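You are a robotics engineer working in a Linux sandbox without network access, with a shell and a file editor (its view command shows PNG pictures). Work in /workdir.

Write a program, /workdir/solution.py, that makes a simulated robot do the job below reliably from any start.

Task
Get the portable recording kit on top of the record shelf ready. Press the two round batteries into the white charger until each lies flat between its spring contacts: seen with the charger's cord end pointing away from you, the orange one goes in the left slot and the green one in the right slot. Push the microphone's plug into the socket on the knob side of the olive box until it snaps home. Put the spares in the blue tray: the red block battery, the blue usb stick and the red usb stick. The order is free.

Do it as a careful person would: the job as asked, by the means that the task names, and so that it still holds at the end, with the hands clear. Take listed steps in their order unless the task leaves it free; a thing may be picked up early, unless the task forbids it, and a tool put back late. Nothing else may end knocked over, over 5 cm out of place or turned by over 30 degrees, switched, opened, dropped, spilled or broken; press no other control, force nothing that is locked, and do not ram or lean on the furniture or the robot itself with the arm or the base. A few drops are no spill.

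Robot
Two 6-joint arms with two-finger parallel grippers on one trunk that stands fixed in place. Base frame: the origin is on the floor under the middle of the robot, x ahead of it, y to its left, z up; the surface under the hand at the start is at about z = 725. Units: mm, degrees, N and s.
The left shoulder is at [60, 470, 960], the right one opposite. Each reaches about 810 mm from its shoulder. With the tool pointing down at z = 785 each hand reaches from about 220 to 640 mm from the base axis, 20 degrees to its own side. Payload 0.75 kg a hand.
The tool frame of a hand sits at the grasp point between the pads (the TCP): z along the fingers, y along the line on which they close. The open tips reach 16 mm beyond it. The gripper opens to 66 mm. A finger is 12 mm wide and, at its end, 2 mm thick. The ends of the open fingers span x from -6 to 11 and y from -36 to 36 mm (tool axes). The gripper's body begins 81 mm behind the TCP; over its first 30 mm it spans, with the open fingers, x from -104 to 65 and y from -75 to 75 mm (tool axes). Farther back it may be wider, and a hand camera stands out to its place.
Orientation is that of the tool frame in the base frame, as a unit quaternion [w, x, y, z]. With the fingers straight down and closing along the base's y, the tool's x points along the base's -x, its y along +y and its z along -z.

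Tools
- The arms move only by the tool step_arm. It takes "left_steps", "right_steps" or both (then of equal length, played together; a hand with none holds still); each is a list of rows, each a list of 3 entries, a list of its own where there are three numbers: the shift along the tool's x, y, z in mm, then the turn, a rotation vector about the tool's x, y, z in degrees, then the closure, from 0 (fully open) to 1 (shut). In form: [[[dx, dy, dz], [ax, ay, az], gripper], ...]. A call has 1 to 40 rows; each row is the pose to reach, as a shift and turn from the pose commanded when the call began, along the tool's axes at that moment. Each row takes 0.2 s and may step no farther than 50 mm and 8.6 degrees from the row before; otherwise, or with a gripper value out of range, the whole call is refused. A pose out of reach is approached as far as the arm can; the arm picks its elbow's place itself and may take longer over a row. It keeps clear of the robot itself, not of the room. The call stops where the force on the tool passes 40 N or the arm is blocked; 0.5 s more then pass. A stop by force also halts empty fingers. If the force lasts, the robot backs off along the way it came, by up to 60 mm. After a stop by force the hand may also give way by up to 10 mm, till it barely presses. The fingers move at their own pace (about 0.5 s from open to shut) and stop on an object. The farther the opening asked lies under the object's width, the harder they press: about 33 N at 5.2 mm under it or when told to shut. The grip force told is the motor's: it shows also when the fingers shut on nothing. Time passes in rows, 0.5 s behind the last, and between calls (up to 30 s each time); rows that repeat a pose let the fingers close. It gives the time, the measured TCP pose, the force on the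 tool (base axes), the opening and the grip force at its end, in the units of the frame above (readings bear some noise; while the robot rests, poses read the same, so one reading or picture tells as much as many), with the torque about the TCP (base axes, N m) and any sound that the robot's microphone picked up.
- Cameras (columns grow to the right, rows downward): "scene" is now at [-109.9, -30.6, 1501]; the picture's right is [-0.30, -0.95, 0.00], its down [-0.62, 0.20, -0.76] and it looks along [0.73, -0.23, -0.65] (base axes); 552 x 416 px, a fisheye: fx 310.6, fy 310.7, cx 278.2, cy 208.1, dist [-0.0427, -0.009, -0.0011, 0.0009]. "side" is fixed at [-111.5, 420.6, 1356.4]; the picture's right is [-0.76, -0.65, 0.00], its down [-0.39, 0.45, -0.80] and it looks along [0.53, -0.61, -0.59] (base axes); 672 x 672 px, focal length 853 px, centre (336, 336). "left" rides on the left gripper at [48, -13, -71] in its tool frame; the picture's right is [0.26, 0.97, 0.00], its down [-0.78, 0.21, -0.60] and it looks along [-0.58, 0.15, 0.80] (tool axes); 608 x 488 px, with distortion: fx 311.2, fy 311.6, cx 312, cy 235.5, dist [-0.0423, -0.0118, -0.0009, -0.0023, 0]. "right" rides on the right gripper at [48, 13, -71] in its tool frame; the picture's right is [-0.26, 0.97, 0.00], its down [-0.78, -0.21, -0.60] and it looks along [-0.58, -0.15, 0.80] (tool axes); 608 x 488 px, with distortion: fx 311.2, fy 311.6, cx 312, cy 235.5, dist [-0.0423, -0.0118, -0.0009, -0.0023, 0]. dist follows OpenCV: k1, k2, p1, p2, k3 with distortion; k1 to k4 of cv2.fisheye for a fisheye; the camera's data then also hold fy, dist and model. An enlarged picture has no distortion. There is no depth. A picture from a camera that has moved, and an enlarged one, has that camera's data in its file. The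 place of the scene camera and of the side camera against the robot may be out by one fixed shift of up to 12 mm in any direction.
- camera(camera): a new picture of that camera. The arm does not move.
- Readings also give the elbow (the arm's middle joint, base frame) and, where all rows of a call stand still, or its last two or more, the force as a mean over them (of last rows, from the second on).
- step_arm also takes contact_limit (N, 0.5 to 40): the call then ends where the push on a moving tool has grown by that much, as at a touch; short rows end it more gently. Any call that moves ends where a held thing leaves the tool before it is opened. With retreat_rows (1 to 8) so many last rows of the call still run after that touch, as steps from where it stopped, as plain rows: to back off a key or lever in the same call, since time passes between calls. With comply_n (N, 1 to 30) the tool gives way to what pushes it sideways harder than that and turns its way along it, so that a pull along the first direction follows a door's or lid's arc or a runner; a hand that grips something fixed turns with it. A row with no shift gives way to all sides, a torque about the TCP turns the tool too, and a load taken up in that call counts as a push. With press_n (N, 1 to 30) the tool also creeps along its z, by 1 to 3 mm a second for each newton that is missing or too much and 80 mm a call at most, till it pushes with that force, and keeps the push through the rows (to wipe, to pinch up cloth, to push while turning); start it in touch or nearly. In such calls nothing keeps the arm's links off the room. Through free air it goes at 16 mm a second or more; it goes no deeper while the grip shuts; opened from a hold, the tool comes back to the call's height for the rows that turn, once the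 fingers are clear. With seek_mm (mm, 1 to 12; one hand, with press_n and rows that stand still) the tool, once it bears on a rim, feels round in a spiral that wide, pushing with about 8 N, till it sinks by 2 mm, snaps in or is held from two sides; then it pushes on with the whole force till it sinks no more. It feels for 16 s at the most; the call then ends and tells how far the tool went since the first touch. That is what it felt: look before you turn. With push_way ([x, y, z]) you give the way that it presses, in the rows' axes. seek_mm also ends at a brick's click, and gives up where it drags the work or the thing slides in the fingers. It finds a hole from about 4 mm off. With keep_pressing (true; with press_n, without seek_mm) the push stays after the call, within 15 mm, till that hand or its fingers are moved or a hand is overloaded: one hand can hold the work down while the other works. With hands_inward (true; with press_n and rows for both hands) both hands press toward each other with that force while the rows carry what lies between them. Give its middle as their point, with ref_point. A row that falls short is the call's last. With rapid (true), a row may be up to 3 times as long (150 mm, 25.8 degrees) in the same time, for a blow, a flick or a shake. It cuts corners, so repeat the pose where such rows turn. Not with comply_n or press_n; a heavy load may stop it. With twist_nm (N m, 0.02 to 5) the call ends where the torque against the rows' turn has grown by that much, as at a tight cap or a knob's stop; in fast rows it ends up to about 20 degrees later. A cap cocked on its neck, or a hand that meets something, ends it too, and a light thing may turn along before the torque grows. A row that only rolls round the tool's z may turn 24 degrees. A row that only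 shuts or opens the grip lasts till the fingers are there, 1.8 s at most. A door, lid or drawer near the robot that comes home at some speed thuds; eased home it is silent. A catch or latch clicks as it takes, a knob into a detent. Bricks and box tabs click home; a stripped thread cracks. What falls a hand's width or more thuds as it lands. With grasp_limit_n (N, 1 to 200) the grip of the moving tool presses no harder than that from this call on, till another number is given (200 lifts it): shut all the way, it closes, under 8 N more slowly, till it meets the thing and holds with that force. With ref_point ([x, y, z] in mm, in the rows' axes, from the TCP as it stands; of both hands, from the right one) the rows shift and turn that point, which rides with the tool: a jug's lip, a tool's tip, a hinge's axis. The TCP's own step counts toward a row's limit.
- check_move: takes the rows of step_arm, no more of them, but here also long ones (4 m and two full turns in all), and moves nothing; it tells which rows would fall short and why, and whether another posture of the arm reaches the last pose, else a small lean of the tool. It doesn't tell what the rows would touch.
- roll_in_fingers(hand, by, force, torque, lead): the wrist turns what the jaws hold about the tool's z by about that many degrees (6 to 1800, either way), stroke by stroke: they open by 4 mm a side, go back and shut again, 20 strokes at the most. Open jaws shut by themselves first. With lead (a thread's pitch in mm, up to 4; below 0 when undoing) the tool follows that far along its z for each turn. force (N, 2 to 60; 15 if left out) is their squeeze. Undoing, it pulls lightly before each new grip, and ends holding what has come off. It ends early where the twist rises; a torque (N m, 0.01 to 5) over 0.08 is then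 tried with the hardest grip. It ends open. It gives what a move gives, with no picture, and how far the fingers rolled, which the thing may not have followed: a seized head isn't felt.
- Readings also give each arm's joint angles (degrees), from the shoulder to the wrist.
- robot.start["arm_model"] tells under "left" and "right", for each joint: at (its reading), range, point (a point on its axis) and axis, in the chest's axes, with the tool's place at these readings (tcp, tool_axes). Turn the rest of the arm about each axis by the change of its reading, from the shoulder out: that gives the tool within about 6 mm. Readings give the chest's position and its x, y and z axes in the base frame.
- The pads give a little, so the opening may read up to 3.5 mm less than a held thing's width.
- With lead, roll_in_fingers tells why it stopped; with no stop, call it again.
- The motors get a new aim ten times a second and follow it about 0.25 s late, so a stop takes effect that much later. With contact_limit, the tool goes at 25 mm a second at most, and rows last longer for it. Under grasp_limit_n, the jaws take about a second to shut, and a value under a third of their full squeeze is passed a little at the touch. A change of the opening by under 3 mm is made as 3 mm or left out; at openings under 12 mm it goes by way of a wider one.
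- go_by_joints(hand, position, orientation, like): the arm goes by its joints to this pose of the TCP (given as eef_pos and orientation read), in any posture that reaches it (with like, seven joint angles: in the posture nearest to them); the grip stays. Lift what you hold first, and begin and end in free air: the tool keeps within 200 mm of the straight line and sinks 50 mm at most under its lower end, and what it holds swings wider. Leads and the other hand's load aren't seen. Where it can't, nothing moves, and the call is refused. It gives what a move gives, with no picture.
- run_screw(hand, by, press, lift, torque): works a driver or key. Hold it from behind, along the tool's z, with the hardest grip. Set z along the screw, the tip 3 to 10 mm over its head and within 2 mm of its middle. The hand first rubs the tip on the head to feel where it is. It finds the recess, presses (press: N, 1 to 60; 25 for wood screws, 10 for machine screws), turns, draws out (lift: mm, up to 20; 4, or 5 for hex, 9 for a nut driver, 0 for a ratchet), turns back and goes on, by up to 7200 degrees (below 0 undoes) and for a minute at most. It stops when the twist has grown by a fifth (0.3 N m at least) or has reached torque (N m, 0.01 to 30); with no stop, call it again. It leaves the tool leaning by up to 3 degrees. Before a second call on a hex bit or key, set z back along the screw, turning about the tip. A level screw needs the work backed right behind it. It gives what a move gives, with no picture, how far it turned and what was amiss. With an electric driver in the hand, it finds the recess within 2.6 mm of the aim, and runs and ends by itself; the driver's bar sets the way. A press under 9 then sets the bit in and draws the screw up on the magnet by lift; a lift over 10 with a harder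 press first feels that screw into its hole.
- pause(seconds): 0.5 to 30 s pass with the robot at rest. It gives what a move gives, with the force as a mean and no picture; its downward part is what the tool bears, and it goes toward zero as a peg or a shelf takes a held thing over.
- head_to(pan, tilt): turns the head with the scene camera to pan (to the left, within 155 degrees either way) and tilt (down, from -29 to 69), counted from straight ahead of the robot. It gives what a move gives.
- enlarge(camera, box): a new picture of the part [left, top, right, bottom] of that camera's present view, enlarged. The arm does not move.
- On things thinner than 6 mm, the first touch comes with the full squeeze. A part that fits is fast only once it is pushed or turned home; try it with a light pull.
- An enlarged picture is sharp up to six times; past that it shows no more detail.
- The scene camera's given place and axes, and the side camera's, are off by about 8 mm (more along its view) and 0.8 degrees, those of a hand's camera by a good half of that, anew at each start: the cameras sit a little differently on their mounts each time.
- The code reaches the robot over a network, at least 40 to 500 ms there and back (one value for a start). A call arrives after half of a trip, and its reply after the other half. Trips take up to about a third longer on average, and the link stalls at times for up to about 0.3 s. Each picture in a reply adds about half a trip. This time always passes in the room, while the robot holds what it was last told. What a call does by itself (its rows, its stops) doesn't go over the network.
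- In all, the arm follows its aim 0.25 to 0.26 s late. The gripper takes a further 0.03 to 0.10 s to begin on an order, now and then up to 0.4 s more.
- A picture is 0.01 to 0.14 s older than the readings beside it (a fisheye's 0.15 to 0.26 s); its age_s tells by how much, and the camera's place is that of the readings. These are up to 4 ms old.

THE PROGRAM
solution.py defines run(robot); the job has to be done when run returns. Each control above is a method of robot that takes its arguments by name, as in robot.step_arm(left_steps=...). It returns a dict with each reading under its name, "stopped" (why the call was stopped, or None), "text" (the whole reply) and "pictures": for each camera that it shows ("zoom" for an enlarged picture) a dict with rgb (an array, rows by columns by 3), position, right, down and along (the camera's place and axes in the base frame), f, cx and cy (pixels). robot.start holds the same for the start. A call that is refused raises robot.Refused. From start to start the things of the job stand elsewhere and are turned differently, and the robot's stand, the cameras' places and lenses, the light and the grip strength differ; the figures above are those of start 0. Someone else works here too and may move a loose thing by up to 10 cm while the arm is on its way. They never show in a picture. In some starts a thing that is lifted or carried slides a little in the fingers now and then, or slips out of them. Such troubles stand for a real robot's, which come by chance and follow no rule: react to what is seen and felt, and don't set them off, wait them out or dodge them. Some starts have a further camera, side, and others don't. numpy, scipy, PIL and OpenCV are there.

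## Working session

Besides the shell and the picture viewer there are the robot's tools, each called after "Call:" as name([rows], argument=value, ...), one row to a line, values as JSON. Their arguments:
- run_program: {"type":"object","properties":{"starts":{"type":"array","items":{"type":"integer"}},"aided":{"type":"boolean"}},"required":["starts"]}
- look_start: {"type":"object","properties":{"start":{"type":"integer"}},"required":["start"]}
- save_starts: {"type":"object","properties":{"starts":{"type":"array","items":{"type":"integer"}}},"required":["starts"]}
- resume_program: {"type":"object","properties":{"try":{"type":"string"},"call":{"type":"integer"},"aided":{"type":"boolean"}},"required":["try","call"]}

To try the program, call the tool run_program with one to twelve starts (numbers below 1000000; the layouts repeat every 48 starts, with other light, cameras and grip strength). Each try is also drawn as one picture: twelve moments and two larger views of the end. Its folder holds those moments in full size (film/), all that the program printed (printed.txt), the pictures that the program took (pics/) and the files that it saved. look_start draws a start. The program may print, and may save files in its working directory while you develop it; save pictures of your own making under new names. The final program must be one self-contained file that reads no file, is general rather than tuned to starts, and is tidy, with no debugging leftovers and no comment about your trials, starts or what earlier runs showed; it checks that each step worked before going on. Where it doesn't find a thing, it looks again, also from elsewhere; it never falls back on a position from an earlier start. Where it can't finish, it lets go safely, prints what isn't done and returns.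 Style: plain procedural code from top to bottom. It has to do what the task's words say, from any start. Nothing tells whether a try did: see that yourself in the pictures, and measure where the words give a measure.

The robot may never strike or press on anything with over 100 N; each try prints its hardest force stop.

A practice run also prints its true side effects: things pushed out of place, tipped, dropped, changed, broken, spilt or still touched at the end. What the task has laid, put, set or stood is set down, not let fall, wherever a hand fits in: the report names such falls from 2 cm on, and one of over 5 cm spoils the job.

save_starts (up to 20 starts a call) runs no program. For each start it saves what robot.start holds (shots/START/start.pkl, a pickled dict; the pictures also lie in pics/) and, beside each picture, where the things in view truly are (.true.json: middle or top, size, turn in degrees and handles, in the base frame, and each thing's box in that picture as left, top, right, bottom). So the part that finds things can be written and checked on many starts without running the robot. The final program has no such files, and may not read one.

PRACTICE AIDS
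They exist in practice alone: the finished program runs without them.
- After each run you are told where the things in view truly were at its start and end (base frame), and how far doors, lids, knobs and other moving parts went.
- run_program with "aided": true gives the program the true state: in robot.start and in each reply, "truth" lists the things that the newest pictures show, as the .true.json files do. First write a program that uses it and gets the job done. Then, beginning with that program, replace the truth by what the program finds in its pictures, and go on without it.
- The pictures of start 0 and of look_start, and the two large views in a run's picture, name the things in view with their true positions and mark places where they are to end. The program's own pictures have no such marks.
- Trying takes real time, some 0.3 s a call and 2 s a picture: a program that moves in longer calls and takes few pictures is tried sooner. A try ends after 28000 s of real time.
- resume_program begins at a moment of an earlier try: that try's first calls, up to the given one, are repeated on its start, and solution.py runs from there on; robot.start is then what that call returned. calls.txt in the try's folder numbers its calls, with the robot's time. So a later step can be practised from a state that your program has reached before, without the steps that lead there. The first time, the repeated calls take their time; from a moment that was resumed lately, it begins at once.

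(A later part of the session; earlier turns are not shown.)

Call:
run_program(starts=[51,54,56,58,59,60,61,62], aided=true)

```text
start 51: the program ran to its end; ended at 821 s after 355 calls; force stops 1, the hardest at 40 N; side effects: none; picture: runs/049_start51/film.png
truly, at the start (base frame, mm): rechargeable battery middle [372.0, 61.0, 732.0], turned 29.0 degrees; first charger slot top [449.0, -57.0, 743.0], turned 90.0 degrees; rechargeable battery middle [275.0, -75.0, 732.0], turned 92.0 degrees; second charger slot top [411.0, -57.0, 743.0], turned 90.0 degrees; usb stick middle [351.0, 140.0, 729.0], turned 90.0 degrees; blue battery tray middle [504.0, 199.0, 732.0], turned 36.0 degrees; usb stick middle [571.0, 70.0, 729.0], turned 90.0 degrees; block battery middle [294.0, 121.0, 749.0], turned -39.0 degrees; microphone plug middle [358.0, -200.0, 731.0], turned 90.0 degrees; interface input socket middle [457.0, -164.0, 748.0], turned -90.0 degrees; interface gain knob middle [449.0, -200.0, 748.0], turned to 135.0 degrees (shut 0.0, open 270.0); battery charger middle [430.0, -50.0, 739.0], turned 180.0 degrees; headphones middle [450.0, 410.0, 762.0], turned 90.0 degrees; interface volume knob middle [449.0, -280.0, 753.0], turned to 135.0 degrees (shut 0.0, open 270.0); olive audio interface middle [520.0, -230.0, 751.0], turned -90.0 degrees; microphone cord middle [419.0, -322.0, 742.0]
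truly, at the end (base frame, mm): rechargeable battery middle [448.0, -63.0, 750.0], turned 91.0 degrees; first charger slot top [449.0, -61.0, 743.0], turned 91.0 degrees; rechargeable battery middle [412.0, -61.0, 750.0], turned 90.0 degrees; second charger slot top [411.0, -62.0, 743.0], turned 91.0 degrees; usb stick middle [479.0, 175.0, 733.0], turned 35.0 degrees; blue battery tray middle [507.0, 197.0, 732.0], turned 35.0 degrees; usb stick middle [531.0, 215.0, 733.0], turned 36.0 degrees; block battery middle [509.0, 185.0, 753.0], turned 126.0 degrees; microphone plug middle [438.0, -163.0, 748.0], turned -87.0 degrees; interface input socket middle [458.0, -162.0, 748.0], turned -87.0 degrees; microphone cord middle [402.0, -329.0, 740.0]; headphones middle [450.0, 410.0, 762.0], turned 90.0 degrees; interface volume knob middle [456.0, -279.0, 752.0], turned to 135.0 degrees (shut 0.0, open 270.0); interface gain knob middle [451.0, -199.0, 748.0], turned to 135.0 degrees (shut 0.0, open 270.0); microphone middle [521.0, -465.0, 744.0], turned 87.0 degrees; olive audio interface middle [524.0, -225.0, 751.0], turned -87.0 degrees
truly, parts that move: interface gain knob turns from 0 (shut) to 270 (open) degrees: 135 at the start, 135 to 135 on the way, 135 at the end; interface volume knob turns from 0 (shut) to 270 (open) degrees: 135 at the start, 135 to 135 on the way, 135 at the end
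87 DROP orange battery row 23 28 [446. -50. 794.]
88 the arm was stopped: let go for practice
142 DROP green battery row 31 40 [392. -61. 792.]
143 the arm was stopped: let go for practice
198 DROP blue usb stick row 14 27 [408. 147. 774.]
199 the arm was stopped: let go for practice
289 DROP plug row 23 40 [ 437. -201.  792.]
290 the arm was stopped: let go for practice
355 The recording kit is ready.

start 54: the program ran to its end; ended at 877 s after 353 calls; force stops 1, the hardest at 40 N; side effects: none; picture: runs/049_start54/film.png
truly, at the start (base frame, mm): rechargeable battery middle [285.0, 9.0, 732.0], turned 108.0 degrees; first charger slot top [449.0, -7.0, 743.0], turned 90.0 degrees; rechargeable battery middle [336.0, 44.0, 732.0], turned -68.0 degrees; second charger slot top [411.0, -7.0, 743.0], turned 90.0 degrees; usb stick middle [351.0, 190.0, 729.0], turned 90.0 degrees; blue battery tray middle [521.0, 251.0, 732.0], turned 31.0 degrees; usb stick middle [571.0, 120.0, 729.0], turned 90.0 degrees; block battery middle [383.0, 234.0, 749.0], turned 164.0 degrees; microphone plug middle [358.0, -150.0, 731.0], turned 90.0 degrees; interface input socket middle [457.0, -114.0, 748.0], turned -90.0 degrees; interface gain knob middle [449.0, -150.0, 748.0], turned to 135.0 degrees (shut 0.0, open 270.0); battery charger middle [430.0, 0.0, 739.0], turned 180.0 degrees; interface volume knob middle [449.0, -230.0, 753.0], turned to 135.0 degrees (shut 0.0, open 270.0); olive audio interface middle [520.0, -180.0, 751.0], turned -90.0 degrees; charger mains cord middle [542.0, -65.0, 729.0]; microphone cord middle [419.0, -272.0, 742.0]
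truly, at the end (base frame, mm): rechargeable battery middle [446.0, -8.0, 750.0], turned 92.0 degrees; first charger slot top [445.0, -8.0, 743.0], turned 92.0 degrees; rechargeable battery middle [409.0, -10.0, 750.0], turned -88.0 degrees; second charger slot top [407.0, -10.0, 743.0], turned 92.0 degrees; usb stick middle [475.0, 235.0, 733.0], turned 28.0 degrees; blue battery tray middle [521.0, 251.0, 732.0], turned 31.0 degrees; usb stick middle [544.0, 255.0, 733.0], turned 33.0 degrees; block battery middle [514.0, 237.0, 738.0], turned 30.0 degrees; microphone plug middle [439.0, -113.0, 748.0], turned -87.0 degrees; interface input socket middle [459.0, -112.0, 748.0], turned -87.0 degrees; microphone cord middle [402.0, -279.0, 741.0]; headphones middle [450.0, 460.0, 762.0], turned 90.0 degrees; interface volume knob middle [456.0, -228.0, 752.0], turned to 135.0 degrees (shut 0.0, open 270.0); microphone middle [521.0, -415.0, 744.0], turned 87.0 degrees; interface gain knob middle [452.0, -148.0, 748.0], turned to 135.0 degrees (shut 0.0, open 270.0); olive audio interface middle [525.0, -175.0, 751.0], turned -87.0 degrees
truly, parts that move: interface gain knob turns from 0 (shut) to 270 (open) degrees: 135 at the start, 135 to 135 on the way, 135 at the end; interface volume knob turns from 0 (shut) to 270 (open) degrees: 135 at the start, 135 to 135 on the way, 135 at the end
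59 DROP red usb stick row 27 37 [545. 267. 777.]
60 the arm was stopped: let go for practice
81 DROP orange battery row 5 17 [322.   2. 779.]
82 the arm was stopped: let go for practice
138 DROP green battery row 15 16 [410.  -5. 796.]
139 the arm was stopped: let go for practice
194 DROP blue usb stick row 29 31 [488. 241. 780.]
195 the arm was stopped: let go for practice
217 DROP block battery row 21 37 [467. 235. 800.]
218 the arm was stopped: let go for practice
288 DROP plug row 30 40 [ 461. -151.  809.]
289 the arm was stopped: let go for practice
353 The recording kit is ready.

start 56: the program ran to its end; ended at 1488 s after 700 calls; force stops 2, the hardest at 40 N; side effects: cell on the floor; interface was pushed out of place; picture: runs/049_start56/film.png
truly, at the start (base frame, mm): rechargeable battery middle [262.0, -183.0, 732.0], turned 102.0 degrees; first charger slot top [449.0, -107.0, 743.0], turned 90.0 degrees; rechargeable battery middle [348.0, -192.0, 732.0], turned 92.0 degrees; second charger slot top [411.0, -107.0, 743.0], turned 90.0 degrees; usb stick middle [351.0, 90.0, 729.0], turned 90.0 degrees; blue battery tray middle [497.0, 164.0, 732.0], turned -75.0 degrees; usb stick middle [571.0, 20.0, 729.0], turned 90.0 degrees; block battery middle [357.0, 150.0, 749.0], turned 78.0 degrees; microphone plug middle [358.0, -250.0, 731.0], turned 90.0 degrees; interface input socket middle [457.0, -214.0, 748.0], turned -90.0 degrees; interface gain knob middle [449.0, -250.0, 748.0], turned to 135.0 degrees (shut 0.0, open 270.0); interface volume knob middle [449.0, -330.0, 753.0], turned to 135.0 degrees (shut 0.0, open 270.0); battery charger middle [430.0, -100.0, 739.0], turned 180.0 degrees; olive audio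 interface middle [520.0, -280.0, 751.0], turned -90.0 degrees; microphone cord middle [419.0, -372.0, 742.0]; charger mains cord middle [542.0, -165.0, 729.0]
truly, at the end (base frame, mm): rechargeable battery middle [216.0, -292.0, 7.0], turned -133.0 degrees; first charger slot top [449.0, -109.0, 743.0], turned 91.0 degrees; rechargeable battery middle [412.0, -109.0, 750.0], turned 90.0 degrees; second charger slot top [411.0, -109.0, 743.0], turned 91.0 degrees; usb stick middle [488.0, 198.0, 733.0], turned -76.0 degrees; blue battery tray middle [498.0, 163.0, 732.0], turned -75.0 degrees; usb stick middle [505.0, 132.0, 733.0], turned 106.0 degrees; block battery middle [495.0, 161.0, 742.0], turned -159.0 degrees; microphone plug middle [395.0, -279.0, 731.0], turned 102.0 degrees; interface input socket middle [523.0, -214.0, 747.0], turned -90.0 degrees; microphone cord middle [403.0, -422.0, 736.0]; headphones middle [450.0, 360.0, 762.0], turned 90.0 degrees; interface volume knob middle [514.0, -330.0, 752.0], turned to 135.0 degrees (shut 0.0, open 270.0); interface gain knob middle [514.0, -250.0, 747.0], turned to 135.0 degrees (shut 0.0, open 270.0); microphone middle [521.0, -515.0, 744.0], turned 87.0 degrees; olive audio interface middle [585.0, -280.0, 751.0], turned -90.0 degrees
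truly, parts that move: interface gain knob turns from 0 (shut) to 270 (open) degrees: 135 at the start, 135 to 135 on the way, 135 at the end; interface volume knob turns from 0 (shut) to 270 (open) degrees: 135 at the start, 135 to 135 on the way, 135 at the end
86 DROP orange battery row 11 16 [ 425. -120.  790.]
87 the arm was stopped: let go for practice
112 the orange battery was not found
135 the orange battery was not found
158 the orange battery was not found
181 the orange battery was not found
204 the orange battery was not found
227 the orange battery was not found
250 the orange battery was not found
323 DROP block battery row 13 27 [433. 148. 800.]
324 the arm was stopped: let go for practice
396 DROP plug row 26 40 [ 445. -252.  795.]
397 the arm was stopped: let go for practice
458 the plug has turned in the fingers
529 the plug has turned in the fingers
597 the plug has turned in the fingers
664 the plug has turned in the fingers
700 Not done: the orange battery is not in the charger; the plug is not in the box

start 58: the program ran to its end; ended at 714 s after 337 calls; force stops 1, the hardest at 40 N; side effects: none; picture: runs/049_start58/film.png
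truly, at the start (base frame, mm): rechargeable battery middle [395.0, -60.0, 732.0], turned 19.0 degrees; first charger slot top [499.0, -57.0, 743.0], turned 90.0 degrees; rechargeable battery middle [353.0, -114.0, 732.0], turned -23.0 degrees; second charger slot top [461.0, -57.0, 743.0], turned 90.0 degrees; usb stick middle [401.0, 140.0, 729.0], turned 90.0 degrees; blue battery tray middle [541.0, 188.0, 732.0], turned -4.0 degrees; usb stick middle [621.0, 70.0, 729.0], turned 90.0 degrees; block battery middle [401.0, 65.0, 749.0], turned 177.0 degrees; microphone plug middle [408.0, -200.0, 731.0], turned 90.0 degrees; interface input socket middle [507.0, -164.0, 748.0], turned -90.0 degrees; battery charger middle [480.0, -50.0, 739.0], turned 180.0 degrees; headphones middle [500.0, 410.0, 762.0], turned 90.0 degrees; interface gain knob middle [499.0, -200.0, 748.0], turned to 135.0 degrees (shut 0.0, open 270.0); interface volume knob middle [499.0, -280.0, 753.0], turned to 135.0 degrees (shut 0.0, open 270.0); microphone cord middle [469.0, -322.0, 742.0]; olive audio interface middle [570.0, -230.0, 751.0], turned -90.0 degrees
truly, at the end (base frame, mm): rechargeable battery middle [497.0, -60.0, 750.0], turned 90.0 degrees; first charger slot top [498.0, -59.0, 743.0], turned 90.0 degrees; rechargeable battery middle [459.0, -59.0, 750.0], turned -90.0 degrees; second charger slot top [461.0, -59.0, 743.0], turned 90.0 degrees; usb stick middle [504.0, 191.0, 733.0], turned 176.0 degrees; blue battery tray middle [541.0, 188.0, 732.0], turned -5.0 degrees; usb stick middle [573.0, 173.0, 733.0], turned 57.0 degrees; block battery middle [578.0, 210.0, 753.0], turned 176.0 degrees; microphone plug middle [488.0, -161.0, 748.0], turned -86.0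 degrees; interface input socket middle [508.0, -160.0, 748.0], turned -86.0 degrees; microphone cord middle [452.0, -328.0, 741.0]; headphones middle [500.0, 410.0, 762.0], turned 90.0 degrees; interface volume knob middle [507.0, -276.0, 752.0], turned to 135.0 degrees (shut 0.0, open 270.0); interface gain knob middle [502.0, -197.0, 748.0], turned to 135.0 degrees (shut 0.0, open 270.0); microphone middle [571.0, -465.0, 744.0], turned 87.0 degrees; olive audio interface middle [575.0, -222.0, 751.0], turned -86.0 degrees
truly, parts that move: interface gain knob turns from 0 (shut) to 270 (open) degrees: 135 at the start, 135 to 135 on the way, 135 at the end; interface volume knob turns from 0 (shut) to 270 (open) degrees: 135 at the start, 135 to 135 on the way, 135 at the end
60 DROP red usb stick row 17 39 [595. 170. 783.]
61 the arm was stopped: let go for practice
115 DROP green battery row 6 17 [400. -88. 781.]
116 the arm was stopped: let go for practice
170 DROP blue usb stick row 13 22 [474. 177. 775.]
171 the arm was stopped: let go for practice
266 DROP plug row 37 40 [ 534. -193.  816.]
267 the arm was stopped: let go for practice
337 The recording kit is ready.

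start 59: the program ran to its end; ended at 841 s after 428 calls; force stops 1, the hardest at 40 N; side effects: none; picture: runs/049_start59/film.png
truly, at the start (base frame, mm): rechargeable battery middle [301.0, -107.0, 732.0], turned 67.0 degrees; first charger slot top [449.0, -57.0, 743.0], turned 90.0 degrees; rechargeable battery middle [279.0, -12.0, 732.0], turned -150.0 degrees; second charger slot top [411.0, -57.0, 743.0], turned 90.0 degrees; usb stick middle [351.0, 140.0, 729.0], turned 90.0 degrees; blue battery tray middle [469.0, 183.0, 732.0], turned -76.0 degrees; usb stick middle [571.0, 70.0, 729.0], turned 90.0 degrees; block battery middle [351.0, 84.0, 749.0], turned 26.0 degrees; microphone plug middle [358.0, -200.0, 731.0], turned 90.0 degrees; interface input socket middle [457.0, -164.0, 748.0], turned -90.0 degrees; interface gain knob middle [449.0, -200.0, 748.0], turned to 135.0 degrees (shut 0.0, open 270.0); interface volume knob middle [449.0, -280.0, 753.0], turned to 135.0 degrees (shut 0.0, open 270.0); microphone cord middle [419.0, -322.0, 742.0]; olive audio interface middle [520.0, -230.0, 751.0], turned -90.0 degrees; battery charger middle [430.0, -50.0, 739.0], turned -180.0 degrees; charger mains cord middle [542.0, -115.0, 729.0]
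truly, at the end (base frame, mm): rechargeable battery middle [451.0, -53.0, 750.0], turned -87.0 degrees; first charger slot top [450.0, -54.0, 743.0], turned 93.0 degrees; rechargeable battery middle [414.0, -55.0, 750.0], turned -87.0 degrees; second charger slot top [412.0, -55.0, 743.0], turned 93.0 degrees; usb stick middle [449.0, 98.0, 733.0], turned -77.0 degrees; blue battery tray middle [440.0, 135.0, 732.0], turned -77.0 degrees; usb stick middle [432.0, 169.0, 733.0], turned 103.0 degrees; block battery middle [446.0, 131.0, 753.0], turned 160.0 degrees; microphone plug middle [438.0, -164.0, 748.0], turned -87.0 degrees; interface input socket middle [458.0, -163.0, 748.0], turned -87.0 degrees; microphone cord middle [402.0, -328.0, 740.0]; headphones middle [450.0, 410.0, 762.0], turned 90.0 degrees; interface volume knob middle [455.0, -279.0, 752.0], turned to 135.0 degrees (shut 0.0, open 270.0); interface gain knob middle [451.0, -199.0, 748.0], turned to 135.0 degrees (shut 0.0, open 270.0); microphone middle [521.0, -465.0, 744.0], turned 87.0 degrees; olive audio interface middle [524.0, -225.0, 751.0], turned -87.0 degrees
truly, parts that move: interface gain knob turns from 0 (shut) to 270 (open) degrees: 135 at the start, 135 to 135 on the way, 135 at the end; interface volume knob turns from 0 (shut) to 270 (open) degrees: 135 at the start, 135 to 135 on the way, 135 at the end
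60 DROP red usb stick row 4 15 [554.  90. 765.]
61 the arm was stopped: let go for practice
150 DROP green battery row 25 26 [407. -61. 794.]
151 the arm was stopped: let go for practice
172 the fingers didn't close properly on the green battery
192 the fingers didn't close properly on the green battery
212 the arm was stopped: stopped in row 4 (right hand): the held thing left the tool; the commanded pose is now the measured one
246 the arm was stopped: stopped in row 3 (right hand): the held thing left the tool; the commanded pose is now the measured one
269 DROP blue usb stick row 5 15 [373. 140. 805.]
270 the arm was stopped: let go for practice
315 DROP block battery row 33 35 [453. 142. 803.]
316 the arm was stopped: let go for practice
363 DROP plug row 21 40 [ 427. -200.  791.]
364 the arm was stopped: let go for practice
428 The recording kit is ready.

start 60: the program ran to its end; ended at 855 s after 368 calls; force stops 1, the hardest at 40 N; side effects: none; picture: runs/049_start60/film.png
truly, at the start (base frame, mm): rechargeable battery middle [303.0, -144.0, 732.0], turned 47.0 degrees; first charger slot top [449.0, -107.0, 743.0], turned 90.0 degrees; rechargeable battery middle [268.0, 79.0, 732.0], turned 88.0 degrees; second charger slot top [411.0, -107.0, 743.0], turned 90.0 degrees; usb stick middle [351.0, 90.0, 729.0], turned 90.0 degrees; blue battery tray middle [468.0, 89.0, 732.0], turned -81.0 degrees; usb stick middle [571.0, 20.0, 729.0], turned 90.0 degrees; block battery middle [342.0, -83.0, 749.0], turned 149.0 degrees; microphone plug middle [358.0, -250.0, 731.0], turned 90.0 degrees; interface input socket middle [457.0, -214.0, 748.0], turned -90.0 degrees; interface gain knob middle [449.0, -250.0, 748.0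], turned to 135.0 degrees (shut 0.0, open 270.0); interface volume knob middle [449.0, -330.0, 753.0], turned to 135.0 degrees (shut 0.0, open 270.0); microphone cord middle [419.0, -372.0, 742.0]; battery charger middle [430.0, -100.0, 739.0], turned -180.0 degrees; olive audio interface middle [520.0, -280.0, 751.0], turned -90.0 degrees; headphones middle [450.0, 360.0, 762.0], turned 90.0 degrees
truly, at the end (base frame, mm): rechargeable battery middle [447.0, -111.0, 750.0], turned -89.0 degrees; first charger slot top [448.0, -111.0, 743.0], turned 90.0 degrees; rechargeable battery middle [411.0, -111.0, 750.0], turned -90.0 degrees; second charger slot top [410.0, -111.0, 743.0], turned 90.0 degrees; usb stick middle [474.0, 52.0, 733.0], turned 99.0 degrees; blue battery tray middle [468.0, 88.0, 732.0], turned -81.0 degrees; usb stick middle [453.0, 115.0, 733.0], turned 98.0 degrees; block battery middle [480.0, 83.0, 753.0], turned 175.0 degrees; microphone plug middle [438.0, -213.0, 748.0], turned -86.0 degrees; interface input socket middle [458.0, -211.0, 748.0], turned -86.0 degrees; microphone cord middle [403.0, -378.0, 740.0]; interface volume knob middle [458.0, -328.0, 752.0], turned to 135.0 degrees (shut 0.0, open 270.0); headphones middle [450.0, 360.0, 762.0], turned 90.0 degrees; interface gain knob middle [452.0, -248.0, 748.0], turned to 135.0 degrees (shut 0.0, open 270.0); olive audio interface middle [525.0, -272.0, 751.0], turned -86.0 degrees; microphone middle [521.0, -515.0, 744.0], turned 87.0 degrees
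truly, parts that move: interface gain knob turns from 0 (shut) to 270 (open) degrees: 135 at the start, 135 to 135 on the way, 135 at the end; interface volume knob turns from 0 (shut) to 270 (open) degrees: 135 at the start, 135 to 135 on the way, 135 at the end
59 DROP red usb stick row 19 20 [449. 118. 778.]
60 the arm was stopped: let go for practice
83 DROP orange battery row 30 31 [ 446. -105.  794.]
84 the arm was stopped: let go for practice
110 DROP green battery row 19 39 [351.  -2. 778.]
111 the arm was stopped: let go for practice
305 DROP plug row 18 40 [ 413. -246.  787.]
306 the arm was stopped: let go for practice
368 The recording kit is ready.

start 61: the program ran to its end; ended at 540 s after 255 calls; force stops 1, the hardest at 40 N; side effects: none; picture: runs/049_start61/film.png
truly, at the start (base frame, mm): rechargeable battery middle [324.0, -112.0, 732.0], turned -96.0 degrees; first charger slot top [449.0, -57.0, 743.0], turned 90.0 degrees; rechargeable battery middle [285.0, -66.0, 732.0], turned -110.0 degrees; second charger slot top [411.0, -57.0, 743.0], turned 90.0 degrees; usb stick middle [351.0, 140.0, 729.0], turned 90.0 degrees; blue battery tray middle [527.0, 143.0, 732.0], turned -176.0 degrees; usb stick middle [571.0, 70.0, 729.0], turned 90.0 degrees; block battery middle [278.0, 102.0, 749.0], turned -79.0 degrees; microphone plug middle [358.0, -200.0, 731.0], turned 90.0 degrees; interface input socket middle [457.0, -164.0, 748.0], turned -90.0 degrees; interface gain knob middle [449.0, -200.0, 748.0], turned to 135.0 degrees (shut 0.0, open 270.0); interface volume knob middle [449.0, -280.0, 753.0], turned to 135.0 degrees (shut 0.0, open 270.0); olive audio interface middle [520.0, -230.0,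 751.0], turned -90.0 degrees; microphone cord middle [419.0, -322.0, 742.0]; battery charger middle [430.0, -50.0, 739.0], turned 180.0 degrees; charger mains cord middle [542.0, -115.0, 729.0]
truly, at the end (base frame, mm): rechargeable battery middle [444.0, -61.0, 750.0], turned 90.0 degrees; first charger slot top [445.0, -60.0, 743.0], turned 91.0 degrees; rechargeable battery middle [409.0, -61.0, 750.0], turned 91.0 degrees; second charger slot top [407.0, -61.0, 743.0], turned 91.0 degrees; usb stick middle [549.0, 146.0, 733.0], turned 4.0 degrees; blue battery tray middle [526.0, 144.0, 732.0], turned -176.0 degrees; usb stick middle [489.0, 153.0, 733.0], turned 5.0 degrees; block battery middle [515.0, 134.0, 753.0], turned -86.0 degrees; microphone plug middle [439.0, -162.0, 748.0], turned -87.0 degrees; interface input socket middle [459.0, -161.0, 748.0], turned -87.0 degrees; microphone cord middle [401.0, -329.0, 740.0]; headphones middle [450.0, 410.0, 762.0], turned 90.0 degrees; interface volume knob middle [457.0, -278.0, 752.0], turned to 135.0 degrees (shut 0.0, open 270.0); interface gain knob middle [453.0, -198.0, 748.0], turned to 135.0 degrees (shut 0.0, open 270.0); microphone middle [521.0, -465.0, 744.0], turned 87.0 degrees; olive audio interface middle [526.0, -224.0, 751.0], turned -87.0 degrees
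truly, parts that move: interface gain knob turns from 0 (shut) to 270 (open) degrees: 135 at the start, 135 to 135 on the way, 135 at the end; interface volume knob turns from 0 (shut) to 270 (open) degrees: 135 at the start, 135 to 135 on the way, 135 at the end
58 DROP red usb stick row 36 37 [496. 160. 780.]
59 the arm was stopped: let go for practice
164 DROP block battery row 18 19 [519. 129. 803.]
165 the arm was stopped: let go for practice
255 The recording kit is ready.

start 62: the program ran to its end; ended at 783 s after 386 calls; force stops 16, the hardest at 40 N; side effects: none; picture: runs/049_start62/film.png
truly, at the start (base frame, mm): rechargeable battery middle [327.0, -138.0, 732.0], turned 160.0 degrees; first charger slot top [499.0, -57.0, 743.0], turned 90.0 degrees; rechargeable battery middle [391.0, 25.0, 732.0], turned 157.0 degrees; second charger slot top [461.0, -57.0, 743.0], turned 90.0 degrees; usb stick middle [401.0, 140.0, 729.0], turned 90.0 degrees; blue battery tray middle [569.0, 169.0, 732.0], turned -153.0 degrees; usb stick middle [621.0, 70.0, 729.0], turned 90.0 degrees; block battery middle [348.0, 172.0, 749.0], turned -67.0 degrees; microphone plug middle [408.0, -200.0, 731.0], turned 90.0 degrees; interface input socket middle [507.0, -164.0, 748.0], turned -90.0 degrees; battery charger middle [480.0, -50.0, 739.0], turned 180.0 degrees; interface gain knob middle [499.0, -200.0, 748.0], turned to 135.0 degrees (shut 0.0, open 270.0); interface volume knob middle [499.0, -280.0, 753.0], turned to 135.0 degrees (shut 0.0, open 270.0); microphone cord middle [469.0, -322.0, 742.0]; olive audio interface middle [570.0, -230.0, 751.0], turned -90.0 degrees; charger mains cord middle [592.0, -115.0,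 729.0]
truly, at the end (base frame, mm): rechargeable battery middle [498.0, -60.0, 750.0], turned -89.0 degrees; first charger slot top [498.0, -59.0, 743.0], turned 91.0 degrees; rechargeable battery middle [461.0, -60.0, 750.0], turned 91.0 degrees; second charger slot top [460.0, -60.0, 743.0], turned 91.0 degrees; usb stick middle [603.0, 260.0, 733.0], turned 119.0 degrees; blue battery tray middle [595.0, 240.0, 732.0], turned -150.0 degrees; usb stick middle [589.0, 215.0, 733.0], turned 119.0 degrees; block battery middle [552.0, 232.0, 753.0], turned -58.0 degrees; microphone plug middle [487.0, -167.0, 748.0], turned -87.0 degrees; interface input socket middle [507.0, -166.0, 748.0], turned -87.0 degrees; battery charger middle [479.0, -52.0, 739.0], turned -179.0 degrees; interface gain knob middle [501.0, -202.0, 748.0], turned to 135.0 degrees (shut 0.0, open 270.0); charger mains cord middle [593.0, -116.0, 729.0]; charger mains plug middle [644.0, -50.0, 736.0], turned 90.0 degrees; olive audio interface middle [573.0, -229.0, 751.0], turned -87.0 degrees; interface volume knob middle [505.0, -282.0, 752.0], turned to 135.0 degrees (shut 0.0, open 270.0)
truly, parts that move: interface gain knob turns from 0 (shut) to 270 (open) degrees: 135 at the start, 135 to 135 on the way, 135 at the end; interface volume knob turns from 0 (shut) to 270 (open) degrees: 135 at the start, 135 to 135 on the way, 135 at the end
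se is now the measured one
191 the arm was stopped: stopped in row 6 (right hand): the force on the tool passed its limit at 40 N (the readings are from after the stop); the commanded pose is now the measured one
196 the arm was stopped: stopped in row 5 (right hand): the force on the tool passed its limit at 40 N (the readings are from after the stop); the commanded pose is now the measured one
201 the arm was stopped: stopped in row 6 (right hand): the force on the tool passed its limit at 40 N (the readings are from after the stop); the commanded pose is now the measured one
206 the arm was stopped: stopped in row 5 (right hand): the force on the tool passed its limit at 40 N (the readings are from after the stop); the commanded pose is now the measured one
211 the arm was stopped: stopped in row 6 (right hand): the force on the tool passed its limit at 40 N (the readings are from after the stop); the commanded pose is now the measured one
216 the arm was stopped: stopped in row 6 (right hand): the force on the tool passed its limit at 40 N (the readings are from after the stop); the commanded pose is now the measured one
221 the arm was stopped: stopped in row 5 (right hand): the force on the tool passed its limit at 40 N (the readings are from after the stop); the commanded pose is now the measured one
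226 the arm was stopped: stopped in row 5 (right hand): the force on the tool passed its limit at 40 N (the readings are from after the stop); the commanded pose is now the measured one
231 the arm was stopped: stopped in row 5 (right hand): the force on the tool passed its limit at 40 N (the readings are from after the stop); the commanded pose is now the measured one
236 the arm was stopped: stopped in row 5 (right hand): the force on the tool passed its limit at 40 N (the readings are from after the stop); the commanded pose is now the measured one
241 the arm was stopped: stopped in row 5 (right hand): the force on the tool passed its limit at 40 N (the readings are from after the stop); the commanded pose is now the measured one
384 the arm was stopped: stopped in row 5 (right hand): the force on the tool passed its limit at 40 N (the readings are from after the stop); the commanded pose is now the measured one
386 the arm was stopped: stopped in row 4 (right hand): the force on the tool passed its limit at 40 N (the readings are from after the stop); the commanded pose is now the measured one
386 Not done: the orange battery is not in the charger
```

```bash
cd /workdir && awk '($1>=60 && $1<=205) || $1=="#"' runs/049_start62/log.txt | cut -c1-200 | head -70; tail -12 runs/049_start62/log.txt | cut -c1-200
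```

```text
   63 see tray False 0.93 0.17 [568.81 167.73 731.31] [-20.19 -75.27  -0.69  -2.3 ]
   63 see tray True 0.73 0.32 [588.08 242.05 731.31] [-0.92 -0.95 -0.69  0.62]
   65 load 0.75 [ 3.82 -0.11 15.11] moved [-0.3  -0.16  0.07] [-0.78 -0.36 -1.42] err [ 0.29 -1.31  1.4   0.11] gap 16.6 tilt 89.7 
   65 see tray True 0.57 0.19 [588.09 242.04 731.31] [-0.91 -0.96 -0.69  0.62]
   76 see tray True 0.81 0.21 [591.24 241.34 731.31] [ 0.24 -0.66 -0.69  0.78]
   76 see red usb stick True 0.89 0.17 [585.35 216.16 732.31] [ 0.35 -0.84 -0.69 -0.23]
76 t 185.4 BRING orange battery r c26 y-20 l8 g28 
   80 see orange battery True 0.79 0.21 [ 326.93 -137.92  731.31] [-0.07  0.08 -0.69 -0.16]
   86 seat_battery
   88 load 0.68 [ 6.48 -0.16 13.63] moved [ 1.27 -0.16  0.16] [0.03 1.28 0.21] err [-0.14 -0.58 -2.67 -0.2 ] gap 12.6 tilt 83.8 
   88 see charger True 0.51 0.34 [479.18 -49.2  738.81] [-0.82  0.8  -0.19  0.37]
   108 see charger True 0.78 0.13 [480.11 -51.86 738.81] [ 0.11 -1.86 -0.19 -0.18]
   108 slot 0.63 [ 1.24 -0.16  0.69] 0.052 True [([498.0, -58.0, 750.0], 0), ([391.0, 25.0, 732.0], 0)]
108 t 248.0 BRING blue usb stick l c17 y-180 l8 g32 
   113 see blue usb stick True 0.88 0.23 [400.4  138.36 728.31] [-0.6  -1.64 -0.69  0.2 ]
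121 !! DROP blue usb stick row 11 19 [507. 189. 770.]
   # 122 step_arm let go for practice None [507. 189. 770.] [-15.   8.   4.] [  31.   52.    0.   63.    3.   70. -133.] 19
122 !! the arm was stopped: let go for practice
   129 see tray True 0.95 0.16 [590.78 241.54 731.31] [-0.22 -0.46 -0.69 -0.06]
   133 see blue usb stick False 0.88 0.23 [513.15 189.71 728.31] [44.15 22.71 -0.69  8.13]
   133 see blue usb stick True 0.91 0.15 [469.47 166.37 728.31] [ 0.47 -0.63 -0.69  0.41]
133 t 309.7 BRING blue usb stick l c16 y11 l20 g32 
   136 see blue usb stick True 0.75 0.35 [468.51 164.84 728.31] [-0.49 -2.16 -0.69  0.47]
   143 load 0.78 [ 2.92  0.03 15.66] moved [-2.78  0.03 -0.24] [-0.04  8.38 -0.  ] err [ 1.29  0.74 -0.49  1.02] gap 16.6 tilt 81.4 
   143 see tray True 0.69 0.19 [590.78 241.54 731.31] [-0.22 -0.46 -0.69 -0.06]
   154 see tray True 0.83 0.20 [594.07 239.94 731.31] [ 0.07 -0.06 -0.69  0.5 ]
   154 see blue usb stick True 0.81 0.21 [602.48 259.82 732.31] [ 0.48 -0.18 -0.69  0.39]
154 t 351.2 BRING green battery r c30 y-25 l8 g28 
   158 see green battery True 0.83 0.20 [391.32  24.01 731.31] [ 0.32 -0.99 -0.69 -0.56]
   168 seat_battery
   # 169 step_arm stopped in row 8 (right hand): the force on the tool passed its limit at 40 None [409.  -1. 781.] [ -9. -12.  -1.] [55. 64.  0. 38. -4. 80. 98.] 18
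169 !! the arm was stopped: stopped in row 8 (right hand): the force on the tool passed its limit at 40 N (the readings are from after the stop); the commanded pose is now the measured one
   174 load 0.58 [ 4.49  0.06 13.08] moved [0.4  0.06 0.22] [-0.   -0.28 -0.02] err [ 1.35 -0.44 -1.7  -0.  ] gap 12.9 tilt 89.6 
   182 see green battery True 0.71 0.22 [391.41 -36.21 731.31] [ 0.41 -0.21 -0.69  1.57]
   # 186 step_arm stopped in row 6 (right hand): the force on the tool passed its limit at 40 None [478. -81. 868.] [-20. -19.  -4.] [ 42.  54.   0.  39.   2.  89. -11.] 17
186 !! the arm was stopped: stopped in row 6 (right hand): the force on the tool passed its limit at 40 N (the readings are from after the stop); the commanded pose is now the measured one
   # 191 step_arm stopped in row 6 (right hand): the force on the tool passed its limit at 40 None [479. -79. 871.] [-24. -22.  -3.] [42. 55.  0. 37.  2. 90. -9.] 17
191 !! the arm was stopped: stopped in row 6 (right hand): the force on the tool passed its limit at 40 N (the readings are from after the stop); the commanded pose is now the measured one
   # 196 step_arm stopped in row 5 (right hand): the force on the tool passed its limit at 40 None [477. -78. 865.] [-5. -6. -0.] [43. 56.  0. 36.  2. 90. -6.] 17
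196 !! the arm was stopped: stopped in row 5 (right hand): the force on the tool passed its limit at 40 N (the readings are from after the stop); the commanded pose is now the measured one
   # 201 step_arm stopped in row 6 (right hand): the force on the tool passed its limit at 40 None [478. -81. 868.] [-21. -19.  -4.] [ 42.  55.   0.  38.   2.  89. -10.] 17
201 !! the arm was stopped: stopped in row 6 (right hand): the force on the tool passed its limit at 40 N (the readings are from after the stop); the commanded pose is now the measured one
   # 206 step_arm stopped in row 5 (right hand): the force on the tool passed its limit at 40 None [477. -79. 865.] [-13. -12.  -2.] [42. 56.  0. 37.  2. 90. -6.] 17
   # 211 step_arm stopped in row 6 (right hand): the force on the tool passed its limit at 40 None [479. -80. 870.] [-22. -21.  -3.] [ 42.  55.   0.  38.   2.  89. -10.] 17
   # 216 step_arm stopped in row 6 (right hand): the force on the tool passed its limit at 40 None [479. -82. 869.] [-22. -20.  -4.] [ 42.  55.   0.  38.   2.  89. -11.] 17
   # 221 step_arm stopped in row 5 (right hand): the force on the tool passed its limit at 40 None [478. -79. 866.] [-4. -5. -2.] [42. 56.  0. 37.  2. 90. -7.] 17
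   # 226 step_arm stopped in row 5 (right hand): the force on the tool passed its limit at 40 None [475. -78. 866.] [ 0. -1.  0.] [43. 56.  0. 37.  2. 90. -5.] 17
   # 231 step_arm stopped in row 5 (right hand): the force on the tool passed its limit at 40 None [477. -79. 869.] [-21. -20.  -3.] [42. 55.  0. 37.  2. 90. -7.] 17
   # 236 step_arm stopped in row 5 (right hand): the force on the tool passed its limit at 40 None [477. -80. 869.] [-22. -21.  -3.] [42. 55.  0. 38.  2. 90. -7.] 17
   # 241 step_arm stopped in row 5 (right hand): the force on the tool passed its limit at 40 None [477. -80. 867.] [-21. -20.  -4.] [42. 56.  0. 37.  2. 90. -7.] 17
   # 370 step_arm stopped in row 4 (right hand): the force on the tool passed its limit at 40 snap [ 547. -164.  762.] [-1. -0. -1.] [34. 51.  0. 68. -8. 49. 39.] 5
   # 384 step_arm stopped in row 5 (right hand): the force on the tool passed its limit at 40 None [481. -71. 826.] [-20. -21.  -2.] [43. 61.  0. 35.  2. 87. -8.] 17
   # 386 step_arm stopped in row 4 (right hand): the force on the tool passed its limit at 40 None [482. -80. 834.] [-25. -24.  -2.] [42. 59.  0. 38.  2. 87. -7.] 24
   369 push [ 566.3  -163.73  745.47] [([551.0, -164.0, 747.0], -89.0, 89), ([572.0, -163.0, 747.0], -89.0, 90)]
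   # 370 step_arm stopped in row 4 (right hand): the force on the tool passed its limit at 40 snap [ 547. -164.  762.] [-1. -0. -1.] [34. 51.  0. 68. -8. 49. 39.] 5
   371 pushed [ 567.6  -164.13  746.81] [([552.0, -164.0, 748.0], -90.0, 89), ([572.0, -164.0, 748.0], -90.0, 89)]
   381 see box True 0.81 0.16 [ 571.71 -232.07  750.31] [-1.29 -3.07 -0.69 -0.05]
   381 plug sits 0.42 [ 3.1  -2.25 -1.14  0.47] True
   # 384 step_arm stopped in row 5 (right hand): the force on the tool passed its limit at 40 None [481. -71. 826.] [-20. -21.  -2.] [43. 61.  0. 35.  2. 87. -8.] 17
384 !! the arm was stopped: stopped in row 5 (right hand): the force on the tool passed its limit at 40 N (the readings are from after the stop); the commanded pose is now the measured one
   # 386 step_arm stopped in row 4 (right hand): the force on the tool passed its limit at 40 None [482. -80. 834.] [-25. -24.  -2.] [42. 59.  0. 38.  2. 87. -7.] 24
386 !! the arm was stopped: stopped in row 4 (right hand): the force on the tool passed its limit at 40 N (the readings are from after the stop); the commanded pose is now the measured one
386 !! Not done: the orange battery is not in the charger
t 783.3
calls 386 real 1328
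```

View /workdir/runs/049_start62/film.png

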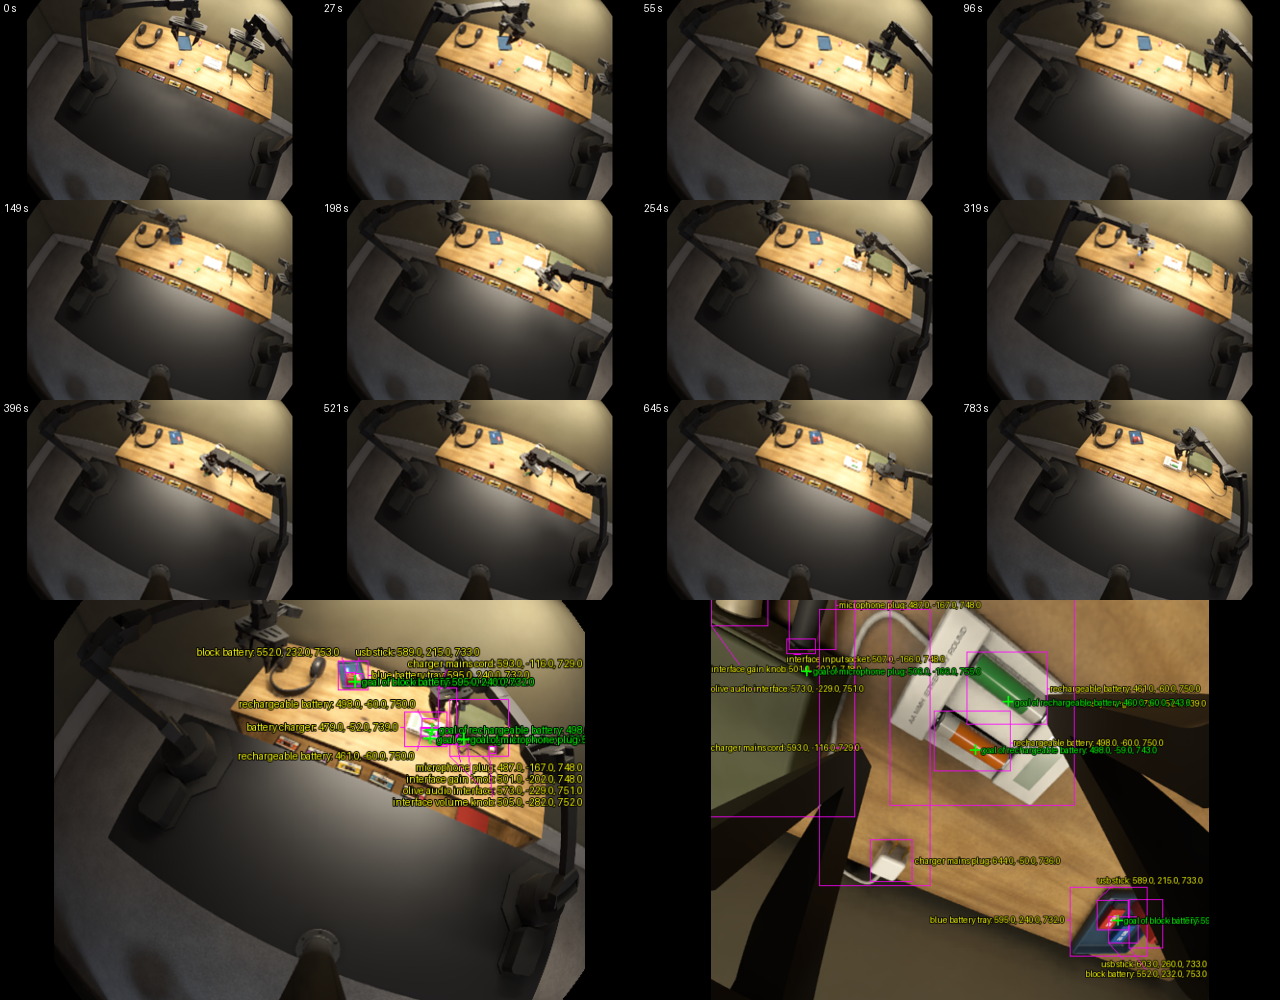

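```bash
cd /workdir && grep -H "passed its limit" runs/0[34]*/log.txt | grep "#" | grep -v "snap\|049_start62" | cut -c1-220 | head -20; grep -E "^(169|186|196|384) " runs/049_start62/calls.txt | cut -c1-600; cat dev/res_plug.py; cat dev/hook.py
```

```text
runs/047_start22/log.txt:   # 250 step_arm stopped in row 3 (right hand): the force on the tool passed its limit at 40 None [ 503. -163.  766.] [-6. -2.  3.] [ 38.  46.   0.  78. -12.  48.  40.] 5
runs/047_start22/log.txt:   # 302 step_arm stopped in row 4 (right hand): the force on the tool passed its limit at 40 None [ 516. -168.  768.] [ 8.  6. -0.] [ 37.  45.   0.  79. -14.  45.  42.] 5
runs/047_start22/log.txt:   # 328 step_arm stopped in row 5 (right hand): the force on the tool passed its limit at 40 None [ 517. -171.  769.] [6. 6. 2.] [ 37.  45.   0.  80. -14.  44.  43.] 5
runs/047_start27/log.txt:   # 79 step_arm stopped in row 3 (left hand): the force on the tool passed its limit at 43  None [532. 254. 767.] [ 0. -1.  1.] [  11.   44.    0.   94.   65.   44. -119.] 3
runs/047_start27/log.txt:   # 88 step_arm stopped in row 3 (left hand): the force on the tool passed its limit at 45  None [444. 265. 759.] [-4.  0.  3.] [  11.   36.    0.  113.   71.   43. -134.] 3
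runs/049_start56/log.txt:   # 448 step_arm stopped in row 3 (right hand): the force on the tool passed its limit at 40 None [ 498. -215.  761.] [0. 2. 3.] [32. 42.  0. 86. -7. 44. 30.] 5
runs/049_start56/log.txt:   # 587 step_arm stopped in row 4 (right hand): the force on the tool passed its limit at 40 None [ 504. -214.  764.] [-3.  1.  3.] [ 33.  41.   0.  88. -12.  40.  39.] 5
169 383.5 s step_arm
186 414.1 s step_arm
196 428.0 s step_arm
384 780.8 s step_arm
import sys,glob
sys.path.insert(0,'/workdir/dev')
from main import *
def find(robot):
    """the saved state that matches the resumed moment"""
    best=[]
    for path in glob.glob('/workdir/runs/03[7-9]_*/snap*.pkl')+glob.glob('/workdir/runs/0[4-9]*_*/snap*.pkl'):
        w=pickle.load(open(path,'rb'))
        if len(w['arms'])<2: continue
        d=sum(np.linalg.norm(forward(a,a['q'])[0]-robot.start[a['name']+'_eef_pos']) for a in w['arms'])
        best.append((round(d,1),path))
    print(min(best));return load_world(robot,min(best)[1])
def go(robot):
    w=find(robot)
    for a in w['arms']: kit.look(a)
    kit.plug_in(w,w['arms'][1])
    kit.draw_box_back(w,w['arms'][1])
def run(robot): guarded(go,robot)
import pickle, numpy as np, traceback
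np.set_printoptions(precision=2,suppress=True,linewidth=200)
class Spy:
    def __init__(s,robot):
        s.r=robot;s.start=robot.start;s.Refused=robot.Refused;s.log=[]
    def __getattr__(s,n):
        f=getattr(s.r,n)
        def g(**k):
            r=f(**k);s.log.append((n,k,r));return r
        return g
KEEP=('rgb','gap','lens','focal','centre','q','tcp','tool','place','axes','tag')
def slim(v):
    d={k:v[k] for k in KEEP if k in v}; d['arm']=slimarm(v['arm']); return d
def slimarm(a): return {k:v for k,v in a.items() if k not in('robot','view','reply','world')}
def dump(name,o): pickle.dump(o,open(name,'wb'))

def load_arms(robot,saved):
    from kit import take_readings
    arms=[]
    for a in saved:
        a=dict(a);a['robot']=robot;take_readings(a,robot.start);arms.append(a)
    return arms
def save_state(arms,extra=None,name='state.pkl'):
    dump(name,([slimarm(a) for a in arms],extra))
def truth(reply,name):
    return [t for t in reply.get('truth',[]) if name in t['name']]
```

```bash
cd /workdir && awk '($1>=150 && $1<=268)' runs/049_start59/log.txt | cut -c1-190 | head -40; echo; awk '($1>=396 && $1<=535)' runs/049_start56/log.txt | cut -c1-190 | head -50
```

```text
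150 !! DROP green battery row 25 26 [407. -61. 794.]
151 !! the arm was stopped: let go for practice
   158 see charger True 0.78 0.10 [428.52 -52.8  739.44] [ 2.52 -1.8   0.44 -0.05]
   162 slot 0.88 [-4.87 -1.85  6.71] 0.069 False [([446.0, -57.0, 750.0], 1), ([406.0, -53.0, 755.0], 11)]
162 t 330.4 BRING green battery r c15 y93 l15 g28 
   165 slot 0.83 [-2.01 -2.05 10.78] 0.078 False [([446.0, -57.0, 750.0], 1), ([406.0, -53.0, 755.0], 11)]
172 !! the fingers didn't close properly on the green battery
   178 see charger True 0.76 0.10 [428.58 -52.57 739.44] [ 2.58 -1.57  0.44  0.07]
   182 slot 0.94 [-6.89  4.01  6.55] 0.117 False [([446.0, -57.0, 750.0], 1), ([412.0, -51.0, 755.0], 12)]
182 t 363.4 BRING green battery r c13 y78 l15 g29 
   185 slot 0.84 [-5.43  3.4   8.59] 0.121 False [([446.0, -57.0, 750.0], 1), ([412.0, -51.0, 755.0], 12)]
192 !! the fingers didn't close properly on the green battery
   198 see charger True 0.75 0.10 [430.41 -49.91 739.44] [ 2.41 -1.91  0.44 -0.2 ]
   202 slot 0.95 [-7.23  4.8   5.98] 0.131 False [([447.0, -54.0, 750.0], 11), ([414.0, -48.0, 755.0], 12)]
202 t 396.1 BRING green battery r c14 y78 l15 g28 
   205 slot 0.84 [-5.64  4.16  8.72] 0.127 False [([447.0, -54.0, 750.0], 11), ([414.0, -48.0, 755.0], 12)]
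212 !! the arm was stopped: stopped in row 4 (right hand): the held thing left the tool; the commanded pose is now the measured one
   219 see charger True 0.76 0.10 [431.64 -47.93 739.44] [ 2.64 -1.93  0.44 -0.22]
   223 slot 0.95 [-7.59  4.52  6.3 ] 0.126 False [([447.0, -52.0, 750.0], 17), ([415.0, -46.0, 755.0], 12)]
223 t 429.7 BRING green battery r c13 y79 l15 g29 
   226 slot 0.84 [-5.7   4.14  8.78] 0.126 False [([447.0, -52.0, 750.0], 17), ([415.0, -46.0, 755.0], 12)]
   235 seat_battery
   238 load 0.40 [ 7.2   0.09 14.31] moved [1.42 0.09 0.52] [0.16 0.94 0.84] err [ 1.55 -0.2   4.4  -0.88] gap 11.5 tilt 81.1 
   238 see charger True 0.70 0.19 [431.76 -47.37 739.44] [ 2.76 -1.37  0.44  0.96]
246 !! the arm was stopped: stopped in row 3 (right hand): the held thing left the tool; the commanded pose is now the measured one
   253 see charger True 0.82 0.09 [433.2  -49.54 739.44] [ 2.2  -1.54  0.44 -0.51]
   257 slot 0.91 [-0.05  1.66  0.02] -0.0 True [([451.0, -53.0, 750.0], 4), ([414.0, -55.0, 750.0], 22)]
257 t 490.6 BRING blue usb stick l c6 y-0 l8 g32 
   261 see blue usb stick True 0.79 0.28 [356.26 140.15 728.94] [ 5.26  0.15 -0.06 -0.13]

396 !! DROP plug row 26 40 [ 445. -252.  795.]
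397 !! the arm was stopped: let go for practice
   404 see box True 0.57 0.18 [ 586.02 -276.78  753.28] [1.02 2.22 2.28 0.8 ]
   408 see plug False 0.67 0.37 [ 454.51 -245.16  733.28] [ 18.51   0.84   2.28 -43.65]
   408 see plug True 0.51 0.20 [ 437.83 -244.37  733.28] [   1.83    1.63    2.28 -179.03]
408 t 914.1 BRING plug r c1 y-71 l15 g26 
   411 see plug True 0.50 0.51 [ 438.45 -244.58  733.28] [  2.45   1.42   2.28 177.92]
   419 plug_in
   421 shift right [ 0.49 -0.05  0.6 ]
   426 shift left [ 1.06  1.12 -0.74]
   426 load 0.31 [ 0.27 -0.13 12.97] moved [-0.19 -0.13 -0.11] [ 0.04 -2.41  0.25] err [  4.31   0.77   4.98 179.7 ] gap 10.5 tilt 92.9 [89]
   426 socket [ 521.97 -213.76  749.78] [([521.0, -214.0, 747.0], -89.0, 90)]
   447 push [ 520.39 -212.9   749.36] [([500.0, -215.0, 748.0], 95.0, 95), ([523.0, -214.0, 747.0], -90.0, 90)]
   449 pushed [ 520.86 -210.08  750.34] [([496.0, -212.0, 748.0], 95.0, 101), ([523.0, -214.0, 747.0], -90.0, 90)]
   453 shift right [1.04 0.1  1.15]
   458 shift left [ 0.97  1.21 -1.07]
   458 load 0.31 [ 0.27 -0.13 12.97] moved [0. 0. 0.] [0. 0. 0.] err [  9.36   1.16   5.62 178.79] gap 10.5 tilt 89.9 [98]
   458 socket [ 523.82 -213.51  749.78] [([523.0, -214.0, 747.0], -90.0, 90)]
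458 !! the plug has turned in the fingers
   463 load 0.31 [ 0.27 -0.13 12.97] moved [0. 0. 0.] [0. 0. 0.] err [  7.05  -0.13   3.1  178.46] gap 10.5 tilt 90.1 [98]
   472 see plug True 0.62 0.35 [ 417.41 -272.5   733.28] [  6.41   0.5    2.28 176.73]
   477 see box True 0.54 0.18 [ 586.21 -278.02  753.28] [1.21 1.98 2.28 0.45]
   481 see plug True 0.41 0.21 [ 415.12 -270.99  733.28] [  4.12   2.01   2.28 177.37]
481 t 1056.6 BRING plug r c4 y13 l15 g26 
   484 see plug True 0.45 0.38 [ 418.5  -272.91  733.28] [  7.5    0.09   2.28 178.52]
   491 plug_in
   493 shift right [0.66 0.04 0.81]
   498 shift left [ 0.77  1.03 -1.06]
   498 load 0.45 [ 0.65 -0.   14.2 ] moved [0. 0. 0.] [0. 0. 0.] err [  9.75   0.6    5.76 179.35] gap 10.8 tilt 90.0 [91]
   498 socket [ 523.96 -213.38  749.78] [([522.0, -214.0, 747.0], -90.0, 90)]
   519 push [ 521.83 -212.77  749.04] [([497.0, -214.0, 748.0], 91.0, 92), ([523.0, -213.0, 747.0], -90.0, 90)]
   521 pushed [ 537.44 -211.25  762.24] [([503.0, -212.0, 765.0], 99.0, 142), ([523.0, -214.0, 747.0], -90.0, 90)]
   524 shift right [-0.19 -0.09 -0.21]
   529 shift left [ 1.07  1.14 -0.88]
   529 load 0.45 [ 0.65 -0.   14.2 ] moved [0. 0. 0.] [0. 0. 0.] err [ 18.94   1.46  -0.75 170.25] gap 10.8 tilt 89.7 [143]
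   529 socket [ 523.62 -213.49  749.78] [([523.0, -214.0, 747.0], -90.0, 90)]
529 !! the plug has turned in the fingers
   534 load 0.45 [ 0.65 -0.   14.2 ] moved [0. 0. 0.] [0. 0. 0.] err [ 16.64   0.04  -2.99 171.38] gap 10.8 tilt 90.2 [142]
```

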